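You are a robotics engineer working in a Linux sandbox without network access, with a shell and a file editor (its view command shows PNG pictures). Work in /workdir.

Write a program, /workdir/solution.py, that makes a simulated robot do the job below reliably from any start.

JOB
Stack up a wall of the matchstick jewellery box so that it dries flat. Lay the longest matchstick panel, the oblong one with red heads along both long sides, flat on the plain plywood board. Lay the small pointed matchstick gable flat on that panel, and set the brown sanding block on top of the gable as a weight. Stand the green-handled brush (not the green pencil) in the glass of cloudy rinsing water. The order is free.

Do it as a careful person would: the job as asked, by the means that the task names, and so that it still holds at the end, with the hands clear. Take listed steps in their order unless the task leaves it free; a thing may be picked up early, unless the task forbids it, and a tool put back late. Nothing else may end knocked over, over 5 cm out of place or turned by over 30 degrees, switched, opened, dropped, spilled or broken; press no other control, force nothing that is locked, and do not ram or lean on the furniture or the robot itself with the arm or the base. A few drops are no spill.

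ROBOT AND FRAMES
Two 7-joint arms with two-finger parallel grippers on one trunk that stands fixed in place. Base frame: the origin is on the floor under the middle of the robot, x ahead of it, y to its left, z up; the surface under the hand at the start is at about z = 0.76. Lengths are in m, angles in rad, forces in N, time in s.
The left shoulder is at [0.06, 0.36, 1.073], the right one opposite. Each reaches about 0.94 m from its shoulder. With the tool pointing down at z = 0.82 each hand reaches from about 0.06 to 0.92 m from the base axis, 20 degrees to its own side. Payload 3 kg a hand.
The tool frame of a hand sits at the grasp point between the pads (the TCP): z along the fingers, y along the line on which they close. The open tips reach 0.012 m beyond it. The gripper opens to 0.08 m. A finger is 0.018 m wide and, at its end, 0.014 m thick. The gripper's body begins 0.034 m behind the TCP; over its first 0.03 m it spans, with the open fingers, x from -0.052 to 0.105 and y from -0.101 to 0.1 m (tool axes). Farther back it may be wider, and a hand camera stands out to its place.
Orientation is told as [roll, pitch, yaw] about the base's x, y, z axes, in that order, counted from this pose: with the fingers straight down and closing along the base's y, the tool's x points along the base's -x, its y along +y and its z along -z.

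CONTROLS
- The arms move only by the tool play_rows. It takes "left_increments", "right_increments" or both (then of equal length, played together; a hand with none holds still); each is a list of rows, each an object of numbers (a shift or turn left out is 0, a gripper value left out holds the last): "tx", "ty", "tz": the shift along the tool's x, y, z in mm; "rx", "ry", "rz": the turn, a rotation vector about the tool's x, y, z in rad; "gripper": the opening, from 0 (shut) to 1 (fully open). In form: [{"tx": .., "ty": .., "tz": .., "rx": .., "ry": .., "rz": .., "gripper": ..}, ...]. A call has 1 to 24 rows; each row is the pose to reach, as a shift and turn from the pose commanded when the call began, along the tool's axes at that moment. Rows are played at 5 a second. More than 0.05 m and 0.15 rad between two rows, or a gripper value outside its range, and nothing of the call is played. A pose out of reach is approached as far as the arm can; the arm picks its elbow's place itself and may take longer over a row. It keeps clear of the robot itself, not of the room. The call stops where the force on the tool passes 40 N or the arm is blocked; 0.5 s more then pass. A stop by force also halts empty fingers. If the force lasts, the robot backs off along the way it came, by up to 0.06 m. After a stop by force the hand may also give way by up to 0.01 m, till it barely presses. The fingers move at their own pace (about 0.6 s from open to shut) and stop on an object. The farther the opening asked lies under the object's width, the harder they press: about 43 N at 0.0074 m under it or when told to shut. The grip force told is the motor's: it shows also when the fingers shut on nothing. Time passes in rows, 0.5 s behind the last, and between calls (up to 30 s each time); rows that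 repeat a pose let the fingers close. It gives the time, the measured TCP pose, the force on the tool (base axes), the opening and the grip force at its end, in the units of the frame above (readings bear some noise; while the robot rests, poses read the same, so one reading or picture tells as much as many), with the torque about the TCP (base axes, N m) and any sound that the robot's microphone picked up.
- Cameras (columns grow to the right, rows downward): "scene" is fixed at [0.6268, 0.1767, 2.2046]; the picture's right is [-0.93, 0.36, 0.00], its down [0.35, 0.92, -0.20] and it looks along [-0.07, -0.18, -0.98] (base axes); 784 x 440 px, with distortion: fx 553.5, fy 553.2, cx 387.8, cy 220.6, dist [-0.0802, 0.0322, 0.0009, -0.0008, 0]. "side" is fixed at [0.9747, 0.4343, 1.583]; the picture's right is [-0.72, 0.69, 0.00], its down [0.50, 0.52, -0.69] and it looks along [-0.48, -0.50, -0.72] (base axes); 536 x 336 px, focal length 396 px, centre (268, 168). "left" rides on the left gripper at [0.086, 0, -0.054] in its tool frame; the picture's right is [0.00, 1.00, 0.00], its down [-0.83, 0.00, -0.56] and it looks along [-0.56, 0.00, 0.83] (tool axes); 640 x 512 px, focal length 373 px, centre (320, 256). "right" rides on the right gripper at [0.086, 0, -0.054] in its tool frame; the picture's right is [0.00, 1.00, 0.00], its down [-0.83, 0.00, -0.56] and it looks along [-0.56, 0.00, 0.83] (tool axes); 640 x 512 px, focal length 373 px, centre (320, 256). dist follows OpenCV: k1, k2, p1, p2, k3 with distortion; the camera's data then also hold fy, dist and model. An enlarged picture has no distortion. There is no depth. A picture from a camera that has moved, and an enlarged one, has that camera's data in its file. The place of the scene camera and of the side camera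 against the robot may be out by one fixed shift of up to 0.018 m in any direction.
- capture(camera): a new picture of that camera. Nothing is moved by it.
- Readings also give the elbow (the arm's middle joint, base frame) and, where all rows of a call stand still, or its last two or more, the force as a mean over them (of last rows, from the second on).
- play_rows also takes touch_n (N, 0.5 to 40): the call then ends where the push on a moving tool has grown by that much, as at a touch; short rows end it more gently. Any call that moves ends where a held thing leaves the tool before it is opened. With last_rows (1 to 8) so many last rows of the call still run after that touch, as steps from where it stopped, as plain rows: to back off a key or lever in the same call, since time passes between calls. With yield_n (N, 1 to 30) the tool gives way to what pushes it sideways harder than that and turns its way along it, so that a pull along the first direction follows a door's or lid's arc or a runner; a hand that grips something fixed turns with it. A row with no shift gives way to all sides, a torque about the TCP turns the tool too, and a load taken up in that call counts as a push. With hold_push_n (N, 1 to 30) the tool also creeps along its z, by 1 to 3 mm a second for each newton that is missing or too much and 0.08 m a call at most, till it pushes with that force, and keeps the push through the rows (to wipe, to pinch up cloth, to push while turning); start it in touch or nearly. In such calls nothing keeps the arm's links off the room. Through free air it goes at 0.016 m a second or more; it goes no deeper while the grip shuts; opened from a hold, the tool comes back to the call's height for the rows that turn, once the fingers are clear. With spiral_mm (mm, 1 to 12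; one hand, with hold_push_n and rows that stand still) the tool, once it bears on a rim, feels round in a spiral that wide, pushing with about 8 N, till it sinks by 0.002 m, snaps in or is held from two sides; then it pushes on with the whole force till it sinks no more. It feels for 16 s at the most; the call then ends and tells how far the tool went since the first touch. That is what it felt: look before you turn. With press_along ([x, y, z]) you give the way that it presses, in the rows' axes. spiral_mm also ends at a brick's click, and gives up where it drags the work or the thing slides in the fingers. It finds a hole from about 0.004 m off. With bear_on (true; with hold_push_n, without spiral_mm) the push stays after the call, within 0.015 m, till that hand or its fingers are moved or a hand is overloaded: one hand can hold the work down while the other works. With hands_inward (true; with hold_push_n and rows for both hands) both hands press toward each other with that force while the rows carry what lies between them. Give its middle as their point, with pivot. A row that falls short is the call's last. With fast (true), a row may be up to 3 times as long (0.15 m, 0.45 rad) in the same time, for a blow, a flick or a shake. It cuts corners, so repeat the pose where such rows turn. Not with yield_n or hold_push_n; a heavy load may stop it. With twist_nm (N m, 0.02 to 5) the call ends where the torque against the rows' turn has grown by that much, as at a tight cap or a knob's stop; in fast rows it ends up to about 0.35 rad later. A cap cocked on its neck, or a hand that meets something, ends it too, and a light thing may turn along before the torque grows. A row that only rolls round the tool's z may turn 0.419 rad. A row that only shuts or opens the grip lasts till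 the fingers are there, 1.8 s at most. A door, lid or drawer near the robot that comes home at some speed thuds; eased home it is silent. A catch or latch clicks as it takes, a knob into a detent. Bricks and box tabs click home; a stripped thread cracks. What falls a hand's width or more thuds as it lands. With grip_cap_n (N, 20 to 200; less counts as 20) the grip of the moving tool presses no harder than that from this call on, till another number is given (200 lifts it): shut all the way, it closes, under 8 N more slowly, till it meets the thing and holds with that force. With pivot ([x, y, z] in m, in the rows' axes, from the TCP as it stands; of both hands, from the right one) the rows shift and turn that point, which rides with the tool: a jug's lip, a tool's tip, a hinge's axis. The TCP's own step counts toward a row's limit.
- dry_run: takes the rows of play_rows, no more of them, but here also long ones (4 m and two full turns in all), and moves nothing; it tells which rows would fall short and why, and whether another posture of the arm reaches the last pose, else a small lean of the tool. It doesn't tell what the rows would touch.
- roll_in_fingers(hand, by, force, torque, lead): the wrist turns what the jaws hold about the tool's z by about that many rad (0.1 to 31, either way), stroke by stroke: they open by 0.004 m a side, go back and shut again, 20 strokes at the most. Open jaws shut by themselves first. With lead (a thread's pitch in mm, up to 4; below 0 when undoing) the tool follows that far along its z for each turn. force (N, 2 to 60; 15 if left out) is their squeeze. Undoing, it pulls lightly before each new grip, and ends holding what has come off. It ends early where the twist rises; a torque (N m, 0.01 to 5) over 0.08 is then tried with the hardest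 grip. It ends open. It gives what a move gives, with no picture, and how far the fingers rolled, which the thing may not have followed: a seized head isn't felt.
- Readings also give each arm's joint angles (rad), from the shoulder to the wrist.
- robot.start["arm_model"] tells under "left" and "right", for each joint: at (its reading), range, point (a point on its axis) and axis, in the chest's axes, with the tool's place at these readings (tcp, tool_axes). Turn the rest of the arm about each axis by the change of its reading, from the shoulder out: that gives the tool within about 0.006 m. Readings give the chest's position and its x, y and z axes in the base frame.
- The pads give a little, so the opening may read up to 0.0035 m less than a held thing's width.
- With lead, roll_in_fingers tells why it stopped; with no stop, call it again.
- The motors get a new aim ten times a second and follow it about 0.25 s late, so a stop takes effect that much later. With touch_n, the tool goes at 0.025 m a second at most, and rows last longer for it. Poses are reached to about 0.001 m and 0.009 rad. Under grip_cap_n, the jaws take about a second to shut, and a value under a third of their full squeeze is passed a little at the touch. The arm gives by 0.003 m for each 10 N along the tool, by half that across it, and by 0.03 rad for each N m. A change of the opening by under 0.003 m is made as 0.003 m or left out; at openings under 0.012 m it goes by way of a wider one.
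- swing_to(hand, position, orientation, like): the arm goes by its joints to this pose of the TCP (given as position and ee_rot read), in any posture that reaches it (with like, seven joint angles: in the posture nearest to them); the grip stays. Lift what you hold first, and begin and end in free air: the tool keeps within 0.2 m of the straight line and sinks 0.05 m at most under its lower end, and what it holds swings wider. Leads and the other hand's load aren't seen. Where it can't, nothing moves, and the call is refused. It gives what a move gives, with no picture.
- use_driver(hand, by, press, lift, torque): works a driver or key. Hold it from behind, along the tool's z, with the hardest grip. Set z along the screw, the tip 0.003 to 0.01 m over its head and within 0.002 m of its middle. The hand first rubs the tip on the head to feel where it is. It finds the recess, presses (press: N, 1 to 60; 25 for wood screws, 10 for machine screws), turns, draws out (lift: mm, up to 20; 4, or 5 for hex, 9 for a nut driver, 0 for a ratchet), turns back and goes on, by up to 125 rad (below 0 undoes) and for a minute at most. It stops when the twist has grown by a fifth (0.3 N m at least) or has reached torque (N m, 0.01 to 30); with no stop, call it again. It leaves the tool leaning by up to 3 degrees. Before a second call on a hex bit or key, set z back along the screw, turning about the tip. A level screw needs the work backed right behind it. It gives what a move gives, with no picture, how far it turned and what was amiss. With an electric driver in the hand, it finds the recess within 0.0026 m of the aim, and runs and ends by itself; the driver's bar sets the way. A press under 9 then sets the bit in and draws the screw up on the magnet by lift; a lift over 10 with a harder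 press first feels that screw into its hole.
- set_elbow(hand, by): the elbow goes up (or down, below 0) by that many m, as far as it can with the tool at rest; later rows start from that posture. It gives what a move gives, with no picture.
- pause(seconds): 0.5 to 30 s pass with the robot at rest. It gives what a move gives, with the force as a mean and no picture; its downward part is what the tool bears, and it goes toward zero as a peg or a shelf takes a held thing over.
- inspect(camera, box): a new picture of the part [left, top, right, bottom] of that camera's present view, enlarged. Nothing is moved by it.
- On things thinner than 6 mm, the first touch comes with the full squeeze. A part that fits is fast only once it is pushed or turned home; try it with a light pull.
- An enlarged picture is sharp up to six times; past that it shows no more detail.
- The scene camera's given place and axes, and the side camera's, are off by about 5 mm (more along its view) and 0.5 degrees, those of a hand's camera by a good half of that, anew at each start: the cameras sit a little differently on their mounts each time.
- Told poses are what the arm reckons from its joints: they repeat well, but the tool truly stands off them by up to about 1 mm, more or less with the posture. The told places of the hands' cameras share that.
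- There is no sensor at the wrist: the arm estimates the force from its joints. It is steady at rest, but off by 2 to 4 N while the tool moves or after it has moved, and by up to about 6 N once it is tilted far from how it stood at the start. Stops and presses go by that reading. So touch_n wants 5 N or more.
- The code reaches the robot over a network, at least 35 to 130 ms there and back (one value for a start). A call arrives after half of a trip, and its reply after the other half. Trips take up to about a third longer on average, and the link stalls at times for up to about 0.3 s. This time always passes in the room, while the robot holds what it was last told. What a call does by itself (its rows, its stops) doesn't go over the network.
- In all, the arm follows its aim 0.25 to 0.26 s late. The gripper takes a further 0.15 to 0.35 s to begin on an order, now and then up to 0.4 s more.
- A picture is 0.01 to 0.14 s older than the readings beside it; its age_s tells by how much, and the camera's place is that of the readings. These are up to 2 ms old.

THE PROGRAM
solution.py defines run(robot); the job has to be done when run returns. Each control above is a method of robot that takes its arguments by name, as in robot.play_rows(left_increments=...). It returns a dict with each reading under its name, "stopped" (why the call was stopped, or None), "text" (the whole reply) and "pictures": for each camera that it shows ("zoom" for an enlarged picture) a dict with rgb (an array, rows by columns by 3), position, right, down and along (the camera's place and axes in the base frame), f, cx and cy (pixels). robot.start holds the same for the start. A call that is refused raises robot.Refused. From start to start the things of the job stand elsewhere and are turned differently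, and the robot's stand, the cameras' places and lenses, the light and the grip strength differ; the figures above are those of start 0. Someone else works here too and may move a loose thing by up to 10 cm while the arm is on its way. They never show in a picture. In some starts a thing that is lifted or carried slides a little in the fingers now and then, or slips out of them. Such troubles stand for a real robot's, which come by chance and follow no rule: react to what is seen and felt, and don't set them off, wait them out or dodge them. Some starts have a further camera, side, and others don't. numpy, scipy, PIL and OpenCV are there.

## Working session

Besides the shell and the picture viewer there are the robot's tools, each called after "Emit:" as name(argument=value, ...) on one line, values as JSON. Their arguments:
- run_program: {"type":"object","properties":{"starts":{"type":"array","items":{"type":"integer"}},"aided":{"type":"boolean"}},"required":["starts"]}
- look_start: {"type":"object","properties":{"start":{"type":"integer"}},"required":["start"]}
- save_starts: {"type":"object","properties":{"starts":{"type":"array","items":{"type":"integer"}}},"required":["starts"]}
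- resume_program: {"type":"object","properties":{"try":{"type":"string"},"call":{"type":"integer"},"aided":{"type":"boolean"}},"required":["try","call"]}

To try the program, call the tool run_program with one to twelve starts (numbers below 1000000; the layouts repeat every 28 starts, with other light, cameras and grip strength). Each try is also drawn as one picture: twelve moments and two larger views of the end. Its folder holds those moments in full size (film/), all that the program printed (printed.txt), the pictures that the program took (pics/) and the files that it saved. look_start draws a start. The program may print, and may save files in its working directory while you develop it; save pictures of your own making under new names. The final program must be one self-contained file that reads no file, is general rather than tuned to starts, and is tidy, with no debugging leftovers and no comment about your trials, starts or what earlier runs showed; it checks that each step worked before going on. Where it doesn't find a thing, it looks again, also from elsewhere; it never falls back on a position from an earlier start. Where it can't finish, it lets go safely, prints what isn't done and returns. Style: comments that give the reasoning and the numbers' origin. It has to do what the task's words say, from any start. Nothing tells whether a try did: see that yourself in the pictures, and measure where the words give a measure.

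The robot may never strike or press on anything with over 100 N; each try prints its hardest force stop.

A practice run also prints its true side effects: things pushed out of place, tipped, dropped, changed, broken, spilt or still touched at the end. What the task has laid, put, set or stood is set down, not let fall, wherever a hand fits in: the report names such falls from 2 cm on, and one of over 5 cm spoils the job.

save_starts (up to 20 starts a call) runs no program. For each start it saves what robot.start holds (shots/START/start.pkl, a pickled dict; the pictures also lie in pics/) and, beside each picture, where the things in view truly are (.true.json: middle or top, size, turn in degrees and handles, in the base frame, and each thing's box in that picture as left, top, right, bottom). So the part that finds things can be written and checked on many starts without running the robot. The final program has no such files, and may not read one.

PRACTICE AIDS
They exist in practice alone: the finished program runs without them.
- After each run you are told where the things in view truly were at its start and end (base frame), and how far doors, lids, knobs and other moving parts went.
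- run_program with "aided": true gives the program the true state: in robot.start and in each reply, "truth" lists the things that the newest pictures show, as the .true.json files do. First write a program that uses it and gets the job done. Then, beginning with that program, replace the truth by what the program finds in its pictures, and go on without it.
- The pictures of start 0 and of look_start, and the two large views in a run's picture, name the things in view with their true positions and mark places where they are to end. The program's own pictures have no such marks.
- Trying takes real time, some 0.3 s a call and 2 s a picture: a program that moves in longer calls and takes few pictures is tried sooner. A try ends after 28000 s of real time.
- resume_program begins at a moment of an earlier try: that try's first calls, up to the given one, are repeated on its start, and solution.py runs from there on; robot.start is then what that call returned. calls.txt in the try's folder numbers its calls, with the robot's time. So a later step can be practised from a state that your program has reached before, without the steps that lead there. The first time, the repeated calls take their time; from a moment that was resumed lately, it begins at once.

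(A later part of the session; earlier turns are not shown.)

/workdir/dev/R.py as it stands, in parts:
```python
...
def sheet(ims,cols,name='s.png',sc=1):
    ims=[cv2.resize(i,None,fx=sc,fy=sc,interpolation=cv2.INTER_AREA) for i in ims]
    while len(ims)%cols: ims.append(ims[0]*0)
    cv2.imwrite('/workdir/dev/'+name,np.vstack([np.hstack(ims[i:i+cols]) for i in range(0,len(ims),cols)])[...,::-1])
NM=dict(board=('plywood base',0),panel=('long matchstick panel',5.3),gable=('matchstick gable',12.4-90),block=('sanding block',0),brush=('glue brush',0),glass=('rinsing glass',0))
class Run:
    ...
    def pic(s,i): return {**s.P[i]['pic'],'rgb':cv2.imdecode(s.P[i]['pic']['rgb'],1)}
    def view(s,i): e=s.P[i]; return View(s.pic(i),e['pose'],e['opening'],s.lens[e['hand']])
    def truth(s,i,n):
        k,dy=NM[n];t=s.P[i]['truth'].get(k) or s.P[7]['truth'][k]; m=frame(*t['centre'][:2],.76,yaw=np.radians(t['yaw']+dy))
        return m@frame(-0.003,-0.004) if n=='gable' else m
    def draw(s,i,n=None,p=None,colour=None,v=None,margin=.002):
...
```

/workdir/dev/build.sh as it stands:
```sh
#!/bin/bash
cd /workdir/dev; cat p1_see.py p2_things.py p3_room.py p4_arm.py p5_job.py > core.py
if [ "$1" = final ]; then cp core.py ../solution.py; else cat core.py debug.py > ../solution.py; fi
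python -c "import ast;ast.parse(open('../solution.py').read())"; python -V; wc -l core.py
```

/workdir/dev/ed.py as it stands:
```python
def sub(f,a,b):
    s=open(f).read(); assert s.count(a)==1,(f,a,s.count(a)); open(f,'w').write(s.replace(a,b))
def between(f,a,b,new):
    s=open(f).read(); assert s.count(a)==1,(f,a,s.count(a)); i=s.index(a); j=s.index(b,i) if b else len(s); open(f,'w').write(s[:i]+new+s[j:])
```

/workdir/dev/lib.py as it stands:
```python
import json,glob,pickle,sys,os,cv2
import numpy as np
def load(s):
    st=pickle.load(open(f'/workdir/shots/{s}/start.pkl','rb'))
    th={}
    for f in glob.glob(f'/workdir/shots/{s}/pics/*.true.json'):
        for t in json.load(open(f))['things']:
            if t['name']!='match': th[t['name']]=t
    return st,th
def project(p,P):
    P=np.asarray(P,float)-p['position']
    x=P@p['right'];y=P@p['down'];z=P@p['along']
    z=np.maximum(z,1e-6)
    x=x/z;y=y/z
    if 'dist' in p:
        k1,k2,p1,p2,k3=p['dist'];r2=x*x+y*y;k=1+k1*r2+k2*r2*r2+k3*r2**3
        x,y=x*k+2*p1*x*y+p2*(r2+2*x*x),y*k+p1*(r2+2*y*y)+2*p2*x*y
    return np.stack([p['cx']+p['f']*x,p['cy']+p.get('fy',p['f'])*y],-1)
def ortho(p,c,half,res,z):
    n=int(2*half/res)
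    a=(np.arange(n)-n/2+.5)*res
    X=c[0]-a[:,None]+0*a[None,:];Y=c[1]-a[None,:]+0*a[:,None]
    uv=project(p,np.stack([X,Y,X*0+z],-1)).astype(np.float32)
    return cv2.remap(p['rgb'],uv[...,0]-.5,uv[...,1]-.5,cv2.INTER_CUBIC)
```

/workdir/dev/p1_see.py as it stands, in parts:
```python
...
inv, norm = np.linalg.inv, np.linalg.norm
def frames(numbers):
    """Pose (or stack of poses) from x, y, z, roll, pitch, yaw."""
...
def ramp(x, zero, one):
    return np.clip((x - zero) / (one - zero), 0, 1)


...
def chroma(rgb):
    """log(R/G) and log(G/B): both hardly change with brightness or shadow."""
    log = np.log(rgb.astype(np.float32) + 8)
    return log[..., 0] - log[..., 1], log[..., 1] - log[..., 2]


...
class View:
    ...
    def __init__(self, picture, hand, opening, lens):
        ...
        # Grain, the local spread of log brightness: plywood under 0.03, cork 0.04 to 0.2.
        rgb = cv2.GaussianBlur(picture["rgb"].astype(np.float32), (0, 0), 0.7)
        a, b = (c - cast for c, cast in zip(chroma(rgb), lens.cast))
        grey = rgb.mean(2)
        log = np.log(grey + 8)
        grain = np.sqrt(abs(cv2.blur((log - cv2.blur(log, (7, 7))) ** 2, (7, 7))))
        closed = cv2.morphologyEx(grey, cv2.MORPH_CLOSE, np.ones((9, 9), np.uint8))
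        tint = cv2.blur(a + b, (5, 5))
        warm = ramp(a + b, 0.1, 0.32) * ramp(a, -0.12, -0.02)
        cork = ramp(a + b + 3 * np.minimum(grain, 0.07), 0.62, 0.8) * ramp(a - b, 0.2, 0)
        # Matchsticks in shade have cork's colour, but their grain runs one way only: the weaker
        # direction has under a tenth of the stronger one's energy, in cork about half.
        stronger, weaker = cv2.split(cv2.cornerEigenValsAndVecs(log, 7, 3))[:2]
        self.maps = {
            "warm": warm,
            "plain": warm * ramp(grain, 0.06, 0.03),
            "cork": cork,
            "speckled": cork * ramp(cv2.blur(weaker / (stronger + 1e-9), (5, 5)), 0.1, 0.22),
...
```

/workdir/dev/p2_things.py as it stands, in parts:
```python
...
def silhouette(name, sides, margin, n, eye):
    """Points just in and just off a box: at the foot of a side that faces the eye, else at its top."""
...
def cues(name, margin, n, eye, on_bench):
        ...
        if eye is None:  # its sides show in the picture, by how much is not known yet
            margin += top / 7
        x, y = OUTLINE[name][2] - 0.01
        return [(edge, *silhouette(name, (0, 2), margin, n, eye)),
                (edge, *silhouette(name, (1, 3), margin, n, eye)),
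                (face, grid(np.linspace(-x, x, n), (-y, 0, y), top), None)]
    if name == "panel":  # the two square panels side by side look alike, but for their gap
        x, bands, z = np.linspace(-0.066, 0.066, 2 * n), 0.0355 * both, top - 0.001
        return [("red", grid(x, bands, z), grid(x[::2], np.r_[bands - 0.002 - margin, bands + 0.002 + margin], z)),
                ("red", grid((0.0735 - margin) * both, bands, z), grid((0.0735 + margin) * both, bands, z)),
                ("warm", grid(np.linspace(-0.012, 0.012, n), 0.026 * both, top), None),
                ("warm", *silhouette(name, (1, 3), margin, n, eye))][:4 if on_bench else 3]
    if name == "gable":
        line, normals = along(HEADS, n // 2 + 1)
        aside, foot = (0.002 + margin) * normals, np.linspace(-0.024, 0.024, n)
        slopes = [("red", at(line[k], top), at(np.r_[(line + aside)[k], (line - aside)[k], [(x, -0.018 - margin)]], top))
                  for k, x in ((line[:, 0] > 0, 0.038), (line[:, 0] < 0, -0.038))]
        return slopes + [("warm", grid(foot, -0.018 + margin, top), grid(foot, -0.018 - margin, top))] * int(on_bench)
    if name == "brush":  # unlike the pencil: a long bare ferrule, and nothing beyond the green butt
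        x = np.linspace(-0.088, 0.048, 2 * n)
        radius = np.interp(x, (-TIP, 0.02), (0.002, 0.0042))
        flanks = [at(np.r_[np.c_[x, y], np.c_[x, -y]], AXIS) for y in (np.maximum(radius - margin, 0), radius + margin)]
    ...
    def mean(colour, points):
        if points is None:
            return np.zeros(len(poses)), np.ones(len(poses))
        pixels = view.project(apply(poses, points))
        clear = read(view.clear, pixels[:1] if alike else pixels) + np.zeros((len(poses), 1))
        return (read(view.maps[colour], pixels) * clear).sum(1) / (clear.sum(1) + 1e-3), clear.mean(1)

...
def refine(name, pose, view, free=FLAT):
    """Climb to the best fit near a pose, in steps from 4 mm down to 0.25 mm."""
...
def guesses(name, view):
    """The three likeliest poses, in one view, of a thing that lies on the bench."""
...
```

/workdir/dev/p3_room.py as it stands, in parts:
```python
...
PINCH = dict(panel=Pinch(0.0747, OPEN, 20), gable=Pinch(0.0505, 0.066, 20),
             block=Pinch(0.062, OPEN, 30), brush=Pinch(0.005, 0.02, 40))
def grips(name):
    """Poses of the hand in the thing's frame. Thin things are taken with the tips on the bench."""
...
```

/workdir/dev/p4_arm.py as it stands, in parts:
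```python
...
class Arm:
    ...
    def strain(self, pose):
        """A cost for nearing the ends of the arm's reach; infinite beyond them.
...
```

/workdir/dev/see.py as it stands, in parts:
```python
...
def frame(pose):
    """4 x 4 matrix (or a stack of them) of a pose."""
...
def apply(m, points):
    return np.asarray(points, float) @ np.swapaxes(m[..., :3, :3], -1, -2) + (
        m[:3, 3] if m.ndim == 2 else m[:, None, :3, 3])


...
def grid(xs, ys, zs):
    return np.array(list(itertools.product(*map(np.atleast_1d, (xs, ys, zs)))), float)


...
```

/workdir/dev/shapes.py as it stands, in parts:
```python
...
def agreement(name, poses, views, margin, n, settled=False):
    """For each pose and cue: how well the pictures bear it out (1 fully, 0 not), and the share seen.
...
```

View /workdir/dev/s.png

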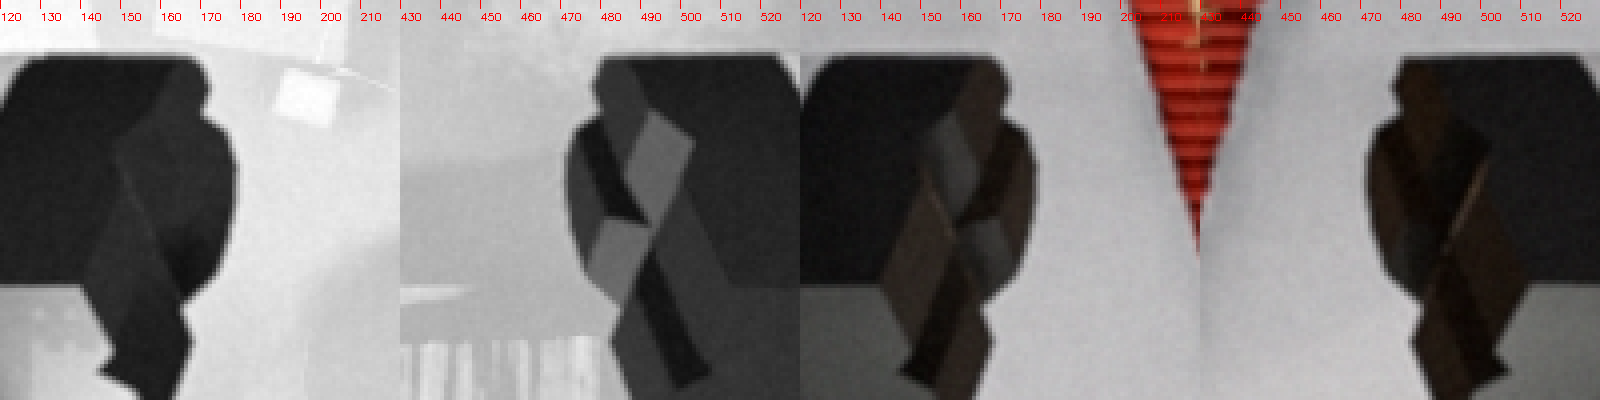

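```bash
cd /workdir/dev; cat > t16.py <<'E'
from R import *
np.set_printoptions(precision=2)
r=Run('010_start19')
v=r.view(11); h=r.P[11]['pose']
p=frame(.7499,.1507,.76,yaw=np.radians(148.1))
for m in (.0007,.0015,.003):
  print(m)
  P=p@frames([(0,y,0,0,0,0) for y in np.arange(-6,7)*.0005])
  P=np.r_[p[None],P]
  print(agreement('panel',P,v,m)[0][1:].T)
ims=[r.draw(11,'panel',p,margin=.0007),r.draw(11,'panel',p,colour='red',margin=.0007),r.draw(11,'panel',p,colour='warm',margin=.0007)]
sheet([i[250:512,150:500] for i in ims],3,sc=1.6)
E
python t16.py
```

```text
0.0007
[[-0.45 -0.42 -0.34 -0.21 -0.01  0.32  0.55  0.58  0.63  0.69  0.62  0.37  0.23]
 [ 0.    0.    0.    0.04  0.5   0.12  0.5   0.49  0.01  0.    0.    0.    0.  ]
 [ 1.    1.    1.    1.    1.    1.    1.    1.    1.    1.    1.    1.    1.  ]
 [ 0.57  0.57  0.64  0.69  0.72  0.74  0.74  0.71  0.69  0.64  0.68  0.72  0.71]]
0.0015
[[-0.49 -0.42 -0.34 -0.19  0.05  0.42  0.68  0.82  0.9   0.92  0.82  0.61  0.33]
 [ 0.    0.    0.    0.19  0.5   0.85  0.98  0.39  0.1   0.    0.    0.04  0.31]
 [ 1.    1.    1.    1.    1.    1.    1.    1.    1.    1.    1.    1.    1.  ]
 [ 1.    1.    1.    1.    1.    1.    1.    1.    1.    1.    1.    1.    1.  ]]
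0.003
[[-0.46 -0.36 -0.21 -0.02  0.31  0.73  0.98  1.    1.    1.    0.96  0.82  0.65]
 [ 0.    0.    0.    0.    0.4   0.5   0.66  0.9   1.    1.    1.    0.96  0.77]
 [ 1.    1.    1.    1.    1.    1.    1.    1.    1.    1.    1.    1.    1.  ]
 [ 1.    1.    1.    1.    1.    1.    1.    1.    1.    1.    1.    1.    1.  ]]
```

View /workdir/dev/s.png

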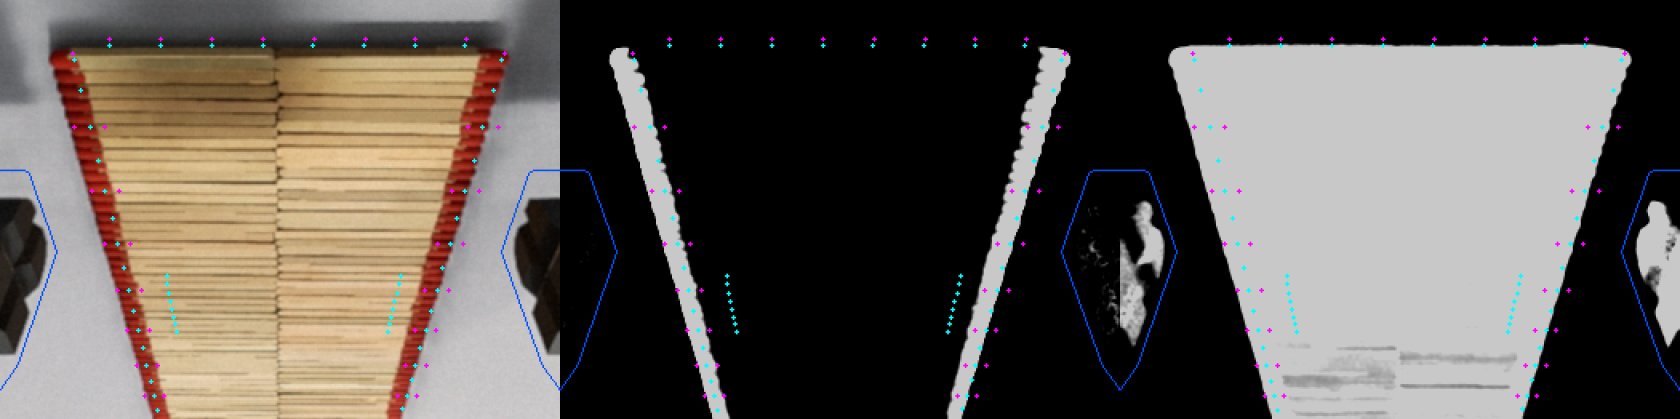

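```bash
cd /workdir/dev; cat > t16.py <<'E'
from R import *
np.set_printoptions(precision=2)
r=Run('010_start19')
im=cv2.GaussianBlur(r.pic(27)['rgb'].astype(np.float32),(0,0),.7)
print(r.lens['right'].cast)
print(im[170:215:3,295].round())
print(im[[20,100,200,300,350,420],330].round(), im[300:400:20,520].round())
# how often is the wood of the gable / panel / board clipped, over all runs
import os
for d in sorted(glob.glob('/workdir/runs/0[01]*/log.pkl')):
    d=d.split('/')[-2]
    if d<'009': continue
    try: r=Run(d)
    except Exception as e: print(d,e); continue
    out=[]
    for n in ('gable','panel','board'):
        vals=[]
        for i in range(8):
            p=r.pic(i)
            try: T=r.truth(i,n)
            except KeyError: continue
            ax=np.stack([p[k] for k in ('right','down','along')],1)
            q=(apply(T,grid(np.linspace(-.008,.008,5),np.linspace(-.005,.008,5),.003))-p['position'])@ax
            u=(q[:,:2]/q[:,2:]*373+(320,256)).astype(int)
            if (u>0).all() and (u<(640,350)).all(): vals.append(np.median(p['rgb'][u[:,1],u[:,0]],0).astype(int).tolist())
        out.append(max(vals) if vals else None)
    print(d,out,np.round([r.lens[h].cast for h in r.lens],2).tolist())
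E
python t16.py
```

```text
(-0.01149416, -0.00498724)
[[236. 233. 199.]
 [185. 176. 137.]
 [254. 253. 209.]
 [228. 224. 182.]
 [253. 250. 200.]
 [199. 188. 135.]
 [238. 235. 191.]
 [221. 215. 184.]
 [249. 243. 190.]
 [245. 242. 198.]
 [152. 145. 128.]
 [248. 246. 218.]
 [239. 236. 206.]
 [206. 198. 158.]
 [224. 222. 192.]]
[[219. 220. 220.]
 [228. 229. 229.]
 [252. 251. 235.]
 [254. 255. 254.]
 [255. 255. 255.]
 [255. 255. 255.]] [[251. 251. 252.]
 [254. 255. 255.]
 [253. 253. 253.]
 [255. 255. 255.]
 [180. 186. 186.]]
009_start1 [[255, 253, 200], [243, 210, 154], [245, 195, 128]] [[0.05999999865889549, 0.009999999776482582], [-0.019999999552965164, -0.03999999910593033]]
009_start2 [[241, 220, 164], [210, 177, 118], [195, 178, 125]] [[-0.05999999865889549, -0.03999999910593033], [-0.029999999329447746, -0.009999999776482582]]
009_start3 [[232, 200, 141], [241, 203, 144], [199, 165, 108]] [[0.009999999776482582, 0.0], [-0.11999999731779099, -0.05999999865889549]]
009_start5 [[255, 227, 178], [228, 184, 129], [227, 190, 133]] [[0.03999999910593033, 0.0], [-0.019999999552965164, -0.019999999552965164]]
009_start6 [[215, 200, 156], [212, 186, 136], [200, 175, 120]] [[-0.029999999329447746, -0.019999999552965164], [-0.019999999552965164, -0.019999999552965164]]
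010_start10 [[253, 238, 192], [240, 210, 155], [242, 213, 148]] [[-0.009999999776482582, 0.0], [-0.009999999776482582, -0.0]]
010_start12 [[249, 234, 184], [248, 215, 157], [213, 183, 126]] [[-0.009999999776482582, -0.019999999552965164], [0.0, -0.029999999329447746]]
010_start19 [[255, 249, 196], [237, 207, 149], [245, 217, 154]] [[0.009999999776482582, -0.009999999776482582], [-0.009999999776482582, -0.0]]
010_start20 [[255, 253, 203], [244, 208, 147], [207, 175, 117]] [[0.029999999329447746, -0.009999999776482582], [-0.009999999776482582, -0.029999999329447746]]
010_start22 [[242, 224, 180], [215, 187, 136], [205, 181, 127]] [[-0.009999999776482582, -0.019999999552965164], [-0.029999999329447746, -0.029999999329447746]]
010_start7 [[255, 241, 181], [255, 254, 202], [252, 227, 166]] [[-0.019999999552965164, -0.029999999329447746], [0.0, -0.009999999776482582]]
010_start8 [[220, 204, 164], [212, 170, 117], [203, 179, 126]] [[0.019999999552965164, -0.009999999776482582], [-0.019999999552965164, -0.029999999329447746]]
010_start9 [[255, 240, 182], [227, 196, 137], [209, 185, 129]] [[-0.019999999552965164, 0.009999999776482582], [-0.029999999329447746, -0.029999999329447746]]
```

```bash
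cd /workdir/dev; cat > t17.py <<'E'
from R import *
from lib import load
class Rb: start={f'{h}_{k}':v for h in('left','right') for k,v in (('position',[0,0,1]),('ee_rot',[0,0,0]),('opening',.08))}
arms=[Arm(Rb,'right',-1),Arm(Rb,'left',1)]
rng=np.random.default_rng(0)
def ok(n,T): return any(np.isfinite(a.strain(T@g)) for _,g in G[n] for a in arms)
G={n:list(grips(n)) for n in PINCH}
for s in range(28):
    st,th=load(s); row=[]
    for n in ('panel','gable','block','brush','board','glass'):
        k,dy=NM[n];t=th.get(k)
        if t is None: row.append(n+' ?');continue
        T=frame(*t['centre'][:2],.76,yaw=np.radians(t['yaw']+dy))
        if n in PINCH:
            fr=np.mean([not ok(n,frame(.09*np.cos(a),.09*np.sin(a))@T) for a in np.arange(12)*np.pi/6])
            row.append('%s %.2f %5.2f r%.2f %s %.2f'%(n,*t['centre'][:2],norm(t['centre'][:2]),'ok' if ok(n,T) else 'NO',fr))
        else: row.append('%s %.2f %5.2f'%(n,*t['centre'][:2]))
    print('%2d'%s,' | '.join(row))
E
python t17.py
```

```text
 0 panel 0.75  0.12 r0.76 ok 0.00 | gable 0.78 -0.21 r0.80 ok 0.17 | block 0.39  0.29 r0.49 ok 0.00 | brush 0.68 -0.46 r0.82 ok 0.00 | board 0.55 -0.11 | glass 0.41 -0.25
 1 panel 0.67  0.11 r0.68 ok 0.00 | gable 0.75 -0.19 r0.77 ok 0.00 | block 0.43  0.38 r0.57 ok 0.00 | brush 0.70 -0.30 r0.76 ok 0.00 | board 0.51 -0.13 | glass ?
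 2 panel 0.67  0.04 r0.67 ok 0.00 | gable 0.68 -0.17 r0.70 ok 0.00 | block 0.46  0.02 r0.46 ok 0.00 | brush 0.66 -0.31 r0.73 ok 0.00 | board 0.42 -0.23 | glass ?
 3 panel 0.77  0.13 r0.78 ok 0.00 | gable 0.60  0.20 r0.63 ok 0.00 | block 0.48  0.41 r0.63 ok 0.00 | brush 0.66 -0.25 r0.71 ok 0.00 | board 0.46 -0.05 | glass 0.47 -0.20
 4 panel 0.77  0.10 r0.78 ok 0.08 | gable 0.80 -0.10 r0.80 ok 0.42 | block 0.46  0.12 r0.47 ok 0.00 | brush 0.69 -0.27 r0.75 ok 0.00 | board 0.52 -0.12 | glass ?
 5 panel 0.61  0.05 r0.61 ok 0.00 | gable 0.75 -0.11 r0.76 ok 0.00 | block 0.52  0.29 r0.60 ok 0.00 | brush 0.72 -0.25 r0.76 ok 0.00 | board 0.40  0.06 | glass 0.39 -0.19
 6 panel 0.83  0.10 r0.83 ok 0.25 | gable 0.80 -0.11 r0.80 ok 0.33 | block 0.60  0.35 r0.69 ok 0.00 | brush 0.74 -0.27 r0.79 ok 0.00 | board 0.43 -0.03 | glass 0.59 -0.42
 7 panel 0.72  0.02 r0.72 ok 0.00 | gable 0.58 -0.06 r0.59 ok 0.00 | block 0.53  0.06 r0.53 ok 0.00 | brush 0.62 -0.51 r0.80 ok 0.00 | board 0.36 -0.22 | glass 0.34 -0.48
 8 panel 0.61  0.12 r0.62 ok 0.00 | gable 0.78 -0.09 r0.78 ok 0.25 | block 0.52  0.44 r0.68 ok 0.00 | brush 0.69 -0.49 r0.85 ok 0.00 | board 0.52 -0.22 | glass 0.42 -0.45
 9 panel 0.67  0.07 r0.67 ok 0.00 | gable 0.74 -0.20 r0.77 ok 0.00 | block 0.50  0.11 r0.51 ok 0.00 | brush 0.69 -0.27 r0.75 ok 0.00 | board 0.39 -0.04 | glass ?
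10 panel 0.74  0.03 r0.74 ok 0.00 | gable 0.82 -0.23 r0.85 ok 0.33 | block 0.42  0.20 r0.46 ok 0.00 | brush 0.69 -0.33 r0.77 ok 0.00 | board 0.51 -0.03 | glass 0.40 -0.43
11 panel 0.76  0.08 r0.77 ok 0.17 | gable 0.77 -0.14 r0.78 ok 0.33 | block 0.52  0.38 r0.65 ok 0.00 | brush 0.69 -0.27 r0.75 ok 0.00 | board 0.53  0.04 | glass ?
12 panel 0.75  0.10 r0.76 ok 0.00 | gable 0.74 -0.13 r0.75 ok 0.00 | block 0.49  0.35 r0.61 ok 0.00 | brush 0.71 -0.23 r0.75 ok 0.00 | board 0.41 -0.11 | glass 0.42 -0.37
13 panel 0.76  0.05 r0.76 ok 0.00 | gable 0.60 -0.17 r0.62 ok 0.00 | block 0.45  0.12 r0.47 ok 0.00 | brush 0.74 -0.29 r0.80 ok 0.00 | board 0.48 -0.09 | glass 0.48 -0.37
14 panel 0.67  0.10 r0.67 ok 0.00 | gable 0.60 -0.09 r0.61 ok 0.00 | block 0.46  0.37 r0.59 ok 0.00 | brush 0.58 -0.17 r0.60 ok 0.00 | board 0.44  0.11 | glass ?
15 panel 0.76  0.07 r0.76 ok 0.00 | gable 0.80  0.18 r0.82 ok 0.33 | block 0.54  0.35 r0.65 ok 0.00 | brush 0.69 -0.23 r0.73 ok 0.00 | board 0.49  0.09 | glass 0.52 -0.28
16 panel 0.75  0.07 r0.75 ok 0.00 | gable 0.79 -0.14 r0.80 ok 0.17 | block 0.42  0.11 r0.43 ok 0.00 | brush 0.63 -0.19 r0.66 ok 0.00 | board 0.56  0.09 | glass 0.44 -0.15
17 panel 0.77  0.14 r0.78 ok 0.00 | gable 0.79 -0.05 r0.79 ok 0.33 | block 0.51  0.46 r0.69 ok 0.00 | brush 0.67 -0.22 r0.70 ok 0.00 | board 0.46  0.07 | glass 0.41 -0.18
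18 panel 0.67  0.01 r0.67 ok 0.00 | gable 0.79 -0.17 r0.81 ok 0.17 | block 0.46  0.02 r0.46 ok 0.00 | brush 0.69 -0.32 r0.76 ok 0.00 | board 0.57 -0.15 | glass 0.40 -0.24
19 panel 0.75  0.15 r0.76 ok 0.00 | gable 0.79 -0.10 r0.80 ok 0.33 | block 0.48  0.18 r0.51 ok 0.00 | brush 0.69 -0.22 r0.73 ok 0.00 | board 0.48 -0.08 | glass 0.44 -0.21
20 panel 0.70  0.08 r0.71 ok 0.00 | gable 0.81 -0.17 r0.83 ok 0.33 | block 0.48  0.31 r0.57 ok 0.00 | brush 0.71 -0.22 r0.75 ok 0.00 | board 0.45 -0.29 | glass 0.45 -0.49
21 panel 0.74  0.08 r0.75 ok 0.00 | gable 0.77 -0.21 r0.80 ok 0.00 | block 0.48  0.21 r0.53 ok 0.00 | brush 0.69 -0.27 r0.75 ok 0.00 | board 0.50 -0.07 | glass 0.49 -0.39
22 panel 0.68 -0.07 r0.68 ok 0.00 | gable 0.81  0.11 r0.81 ok 0.33 | block 0.43  0.35 r0.55 ok 0.00 | brush 0.69 -0.27 r0.75 ok 0.00 | board 0.46 -0.14 | glass 0.49 -0.29
23 panel 0.69 -0.02 r0.69 ok 0.00 | gable 0.79  0.12 r0.80 ok 0.33 | block 0.36  0.40 r0.54 ok 0.00 | brush 0.56 -0.23 r0.60 ok 0.00 | board 0.41 -0.05 | glass 0.37 -0.35
24 panel 0.57  0.09 r0.58 ok 0.00 | gable 0.67 -0.10 r0.68 ok 0.00 | block 0.34  0.16 r0.37 ok 0.00 | brush 0.66 -0.25 r0.70 ok 0.00 | board 0.39 -0.03 | glass 0.37 -0.30
25 panel 0.69  0.13 r0.70 ok 0.00 | gable 0.64 -0.09 r0.65 ok 0.00 | block 0.53  0.33 r0.62 ok 0.00 | brush 0.69 -0.22 r0.73 ok 0.00 | board 0.51  0.14 | glass 0.43 -0.06
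26 panel 0.67  0.17 r0.69 ok 0.00 | gable 0.73  0.02 r0.74 ok 0.25 | block 0.43  0.43 r0.61 ok 0.00 | brush 0.67 -0.18 r0.69 ok 0.00 | board 0.38 -0.22 | glass ?
27 panel 0.76 -0.04 r0.76 ok 0.25 | gable 0.81  0.11 r0.81 ok 0.50 | block 0.55  0.12 r0.56 ok 0.00 | brush 0.71 -0.20 r0.74 ok 0.00 | board 0.47 -0.07 | glass 0.50 -0.30
```

```bash
cd /workdir/dev; mkdir -p bak; cp p?_*.py bak/; cat > e1.py <<'E'
from ed import *
# ---- glare
sub('p1_see.py','''        warm = ramp(a + b, 0.1, 0.32) * ramp(a, -0.12, -0.02)
''','''        glare = ramp(rgb[..., 1], 210, 250)  # near white, the colours and their cast wash out by half
        warm = ramp((1 - glare) * (a + b) + 2 * glare * sum(chroma(rgb)), 0.1, 0.32) * ramp(a, -0.12, -0.02)
''')
# ---- panel cues
between('p2_things.py','''        return [("red", grid(x, bands, z)''','''    if name == "gable":
        line''','''        marks = [("red", grid(x, bands, z), grid(x[::2], np.r_[bands - 0.002 - margin, bands + 0.002 + margin], z)),
                 ("warm", grid(np.linspace(-0.012, 0.012, n), 0.026 * both, top), None)]
        if on_bench:
            return marks + [("warm", *silhouette(name, sides, margin, n, eye)) for sides in ((0, 2), (1, 3))]
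        return marks + [("red", grid((0.0735 - margin) * both, bands, z), grid((0.0735 + margin) * both, bands, z))]
''')
E
python e1.py; ./build.sh; cat t15.py; cat > t18.py <<'E'
from R import *
import os
rng=np.random.default_rng(1)
for d in sorted(glob.glob('/workdir/runs/0[01]*/log.pkl')):
    d=d.split('/')[-2]
    if d<'009': continue
    r=Run(d)
    for i,e in enumerate(r.P[:-1]):
        if 'panel' in e['things'] and e['pose'][2,3]<.8 and e['opening']>.079 and norm(e['pose'][:2,3]-e['things']['panel'][:2,3])<.06 and e['things']['panel'][2,3]<.761:
            v=r.view(i); h=e['pose']; ys=[]
            for k in range(12):
                p,f,s=refine('panel',e['things']['panel']@frame(*rng.normal(0,.002,2),yaw=rng.normal(0,.02)),v)
                q=inv(p)@h; ys.append(q[1,3]*np.sign(q[0,0])*1000)
            T=r.truth(i,'panel'); q=inv(T)@h
            print(d,i,'hand y in panel: %.1f +- %.1f (range %.1f)  true %.1f'%(np.mean(ys),np.std(ys),np.ptp(ys),q[1,3]*np.sign(q[0,0])*1000),f.round(2),s.round(2))
E
python t18.py
```

```text
Python 3.13.15
1091 core.py
from R import *
import t6
name=sys.argv[1]
def go(tag,V,tm):
    T=[];F=[]
    for i,v in enumerate(V):
        for c in guesses(name,v):
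            p,fit,seen=refine(name,c,v,(0,1) if name=='glass' else FLAT); q=np.maximum(fit,0).prod()*seen.mean()**2; e=(p-tm)[:2,3]*1e3
            (T if norm(e)<12 else F).append((round(q,2),i,fit.round(2),(e if norm(e)<12 else p[:2,3]).round(2)))
    T.sort(key=lambda f:-f[0])
    print(tag,[t[0] for t in T[:3]],T[0][2:] if T else '','F',*sorted(F,key=lambda f:-f[0])[:1])
for s in ['006_start0']+[f'009_start{s}' for s in range(1,7)]:
    r=Run(s); go(s,[r.view(i) for i in range(8)],r.truth(7,name))
for s in (7,8,9,11,13,19,21,26):
    go(s,t6.views(s)[:6],t6.truth({**t6.L[s][-1]['truth'],**t6.L[s][5]['truth']},name))
009_start1 11 hand y in panel: -0.1 +- 0.1 (range 0.4)  true -1.3 [1. 1. 1. 1.] [1. 1. 1. 1.]
009_start2 11 hand y in panel: 0.4 +- 0.1 (range 0.3)  true -0.7 [1. 1. 1. 1.] [1. 1. 1. 1.]
009_start3 11 hand y in panel: 0.9 +- 0.1 (range 0.2)  true 2.0 [0.99 1.   1.   1.  ] [1. 1. 1. 1.]
009_start3 13 hand y in panel: 1.7 +- 0.1 (range 0.2)  true 0.8 [1. 1. 1. 1.] [1. 1. 1. 1.]
009_start5 11 hand y in panel: 1.3 +- 0.1 (range 0.2)  true 1.7 [1. 1. 1. 1.] [1.  1.  1.  0.5]
009_start6 28 hand y in panel: 1.1 +- 0.1 (range 0.2)  true -0.7 [1. 1. 1. 1.] [0.75 1.   0.75 0.5 ]
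010_start10 11 hand y in panel: 0.4 +- 0.1 (range 0.2)  true 0.3 [1.   0.99 1.   1.  ] [1. 1. 1. 1.]
010_start12 11 hand y in panel: -1.2 +- 0.1 (range 0.3)  true -2.0 [1. 1. 1. 1.] [1. 1. 1. 1.]
010_start19 11 hand y in panel: -0.1 +- 0.1 (range 0.2)  true 1.2 [1. 1. 1. 1.] [0.88 1.   1.   0.5 ]
010_start19 23 hand y in panel: 1.6 +- 0.1 (range 0.2)  true 1.7 [0.99 1.   1.   0.98] [1. 1. 1. 1.]
010_start20 11 hand y in panel: -0.8 +- 0.1 (range 0.2)  true 0.7 [0.97 1.   1.   1.  ] [1. 1. 1. 1.]
010_start20 24 hand y in panel: -0.4 +- 0.2 (range 0.7)  true -1.2 [1. 1. 1. 1.] [1. 1. 1. 1.]
010_start22 11 hand y in panel: 0.9 +- 0.1 (range 0.2)  true 2.6 [1.   1.   1.   0.97] [1. 1. 1. 1.]
010_start7 11 hand y in panel: 1.0 +- 0.3 (range 0.9)  true -0.3 [1. 1. 1. 1.] [1. 1. 1. 1.]
010_start8 11 hand y in panel: 0.2 +- 0.2 (range 0.5)  true 1.1 [1. 1. 1. 1.] [1. 1. 1. 1.]
010_start9 11 hand y in panel: 0.1 +- 0.1 (range 0.2)  true 2.1 [1. 1. 1. 1.] [1. 1. 1. 1.]
```

```bash
cd /workdir/dev; sed -i "s/^for s in \['006_start0'\].*/for s in ['006_start0']+[f'009_start{s}' for s in (1,2,3,5,6)]+[f'010_start{s}' for s in (7,8,9,10,12,19,20,22)]:/; /^for s in (7,8,9/,\$d; /^import t6/d" t15.py; (python t15.py panel > /tmp/a.txt &  python t15.py gable > /tmp/b.txt; wait); cut -c1-200 /tmp/a.txt /tmp/b.txt; python - <<'E'
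from R import *
r=Run('010_start19'); v=r.view(27)
print(refine('gable',r.P[27]['things']['gable'],v)[1:], len(guesses('gable',v)))
E
```

```text
006_start0 [0.99, 0.99, 0.99] (array([0.99, 1.  , 1.  , 1.  ]), array([-0.86, -2.75])) F (0.01, 0, array([0.25, 0.96, 0.5 , 0.23]), array([ 0.84, -0.71]))
009_start1 [1.0, 1.0, 1.0] (array([1., 1., 1., 1.]), array([ 0.14, -0.58])) F (0.01, 0, array([0.23, 1.  , 0.61, 0.25]), array([ 0.84, -0.7 ]))
009_start2 [1.0, 1.0, 1.0] (array([1., 1., 1., 1.]), array([-1.24,  0.07])) F (0.0, 0, array([0.  , 1.  , 0.53, 0.92]), array([ 0.43, -0.23]))
009_start3 [1.0, 1.0, 0.99] (array([1., 1., 1., 1.]), array([-0.87, -1.93])) F (0.14, 4, array([0.88, 0.66, 0.87, 1.  ]), array([0.76, 0.77]))
009_start5 [1.0, 1.0, 1.0] (array([1., 1., 1., 1.]), array([-0.85,  1.27])) F (0.06, 3, array([0.93, 1.  , 1.  , 0.09]), array([0.6 , 0.05]))
009_start6 [1.0, 1.0, 0.99] (array([1., 1., 1., 1.]), array([2.59, 1.29])) F (0.02, 7, array([0.74, 1.  , 0.72, 0.04]), array([0.8 , 0.12]))
010_start7 [1.0, 0.99, 0.98] (array([1., 1., 1., 1.]), array([-1.95,  2.41])) F (0.1, 3, array([0.72, 1.  , 0.73, 0.27]), array([ 0.73, -0.01]))
010_start8 [1.0, 1.0, 1.0] (array([1., 1., 1., 1.]), array([ 0.86, -1.59])) F (0.0, 0, array([0.  , 1.  , 0.52, 1.  ]), array([ 0.51, -0.22]))
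010_start9 [1.0, 1.0, 1.0] (array([1., 1., 1., 1.]), array([-0.6,  1.7])) F (0.08, 5, array([0.8 , 1.  , 0.87, 0.15]), array([0.69, 0.09]))
010_start10 [1.0, 0.99, 0.88] (array([1., 1., 1., 1.]), array([-0.35, -0.02])) F (0.02, 7, array([0.71, 0.97, 0.85, 0.05]), array([ 0.71, -0.01]))
010_start12 [1.0, 1.0, 1.0] (array([1., 1., 1., 1.]), array([-0.38,  0.88])) F (0.11, 4, array([0.58, 0.74, 0.76, 0.33]), array([0.76, 0.63]))
010_start19 [1.0, 1.0, 1.0] (array([1., 1., 1., 1.]), array([ 2.6 , -0.49])) F (0.17, 4, array([0.84, 0.71, 0.89, 1.  ]), array([0.76, 0.77]))
010_start20 [1.0, 1.0, 0.99] (array([1., 1., 1., 1.]), array([-0.21, -0.56])) F (0.0, 0, array([0. , 1. , 0.5, 1. ]), array([ 0.45, -0.29]))
010_start22 [1.0, 1.0, 1.0] (array([1., 1., 1., 1.]), array([ 1.17, -3.12])) F (0.02, 1, array([0.81, 1.  , 0.87, 0.04]), array([ 0.67, -0.1 ]))
006_start0 [0.36, 0.34, 0.31] (array([0.48, 0.83, 0.92]), array([-0.56, -0.57])) F (0.02, 1, array([0.1 , 0.26, 0.69]), array([ 0.82, -0.58]))
009_start1 [0.9, 0.89, 0.82] (array([0.99, 0.95, 0.96]), array([-0.08,  2.16])) F (0.05, 0, array([0.71, 0.12, 0.53]), array([ 0.8 , -0.69]))
009_start2 [0.87, 0.7, 0.63] (array([0.94, 0.96, 0.96]), array([-0.39, -1.3 ])) F (0.01, 1, array([0.09, 0.19, 0.67]), array([ 0.82, -0.62]))
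009_start3 [0.88, 0.86, 0.85] (array([0.94, 0.98, 0.95]), array([-1.42, -0.4 ])) F (0.01, 0, array([0.58, 0.01, 0.9 ]), array([ 0.8 , -0.63]))
009_start5 [0.83, 0.81, 0.76] (array([0.96, 0.95, 0.9 ]), array([-1.01, -1.07])) F (0.01, 0, array([0.13, 0.21, 0.64]), array([ 0.84, -0.57]))
009_start6 [0.82, 0.79, 0.79] (array([0.91, 0.95, 0.94]), array([0.51, 1.21])) F (0.01, 1, array([0.18, 0.09, 0.82]), array([ 0.88, -0.57]))
010_start7 [0.82, 0.81, 0.75] (array([0.97, 0.91, 0.93]), array([0.01, 2.88])) F (0.01, 0, array([0.05, 0.16, 0.75]), array([ 0.81, -0.61]))
010_start8 [0.68, 0.6, 0.59] (array([0.98, 0.93, 0.74]), array([ 1.54, -1.43])) F (0.01, 0, array([0.42, 0.03, 0.88]), array([ 0.8 , -0.69]))
010_start9 [0.87, 0.68, 0.65] (array([0.93, 0.95, 0.99]), array([-0.5,  0.6])) F (0.01, 0, array([0.43, 0.03, 0.86]), array([ 0.8 , -0.69]))
010_start10 [0.71, 0.55, 0.5] (array([0.95, 0.82, 0.91]), array([0.44, 0.97])) F (0.01, 1, array([0.07, 0.26, 0.72]), array([ 0.82, -0.62]))
010_start12 [0.8, 0.66, 0.6] (array([0.95, 0.92, 0.91]), array([ 1.36, -5.63])) F (0.01, 0, array([0.45, 0.02, 0.88]), array([ 0.8 , -0.69]))
010_start19 [0.79, 0.7, 0.68] (array([0.88, 0.97, 0.93]), array([ 2.67, -1.73])) F (0.01, 1, array([0.27, 0.07, 0.67]), array([ 0.83, -0.51]))
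010_start20 [0.84, 0.8, 0.78] (array([0.96, 0.94, 0.93]), array([-2.  , -1.78])) F (0.01, 1, array([0.24, 0.06, 0.75]), array([ 0.82, -0.57]))
010_start22 [0.82, 0.68, 0.63] (array([0.92, 0.98, 0.91]), array([4.23, 3.37])) F (0.01, 1, array([0.06, 0.25, 0.71]), array([ 0.82, -0.58]))
(array([0.942, 0.952, 0.616]), array([1., 1., 1.])) 1
```

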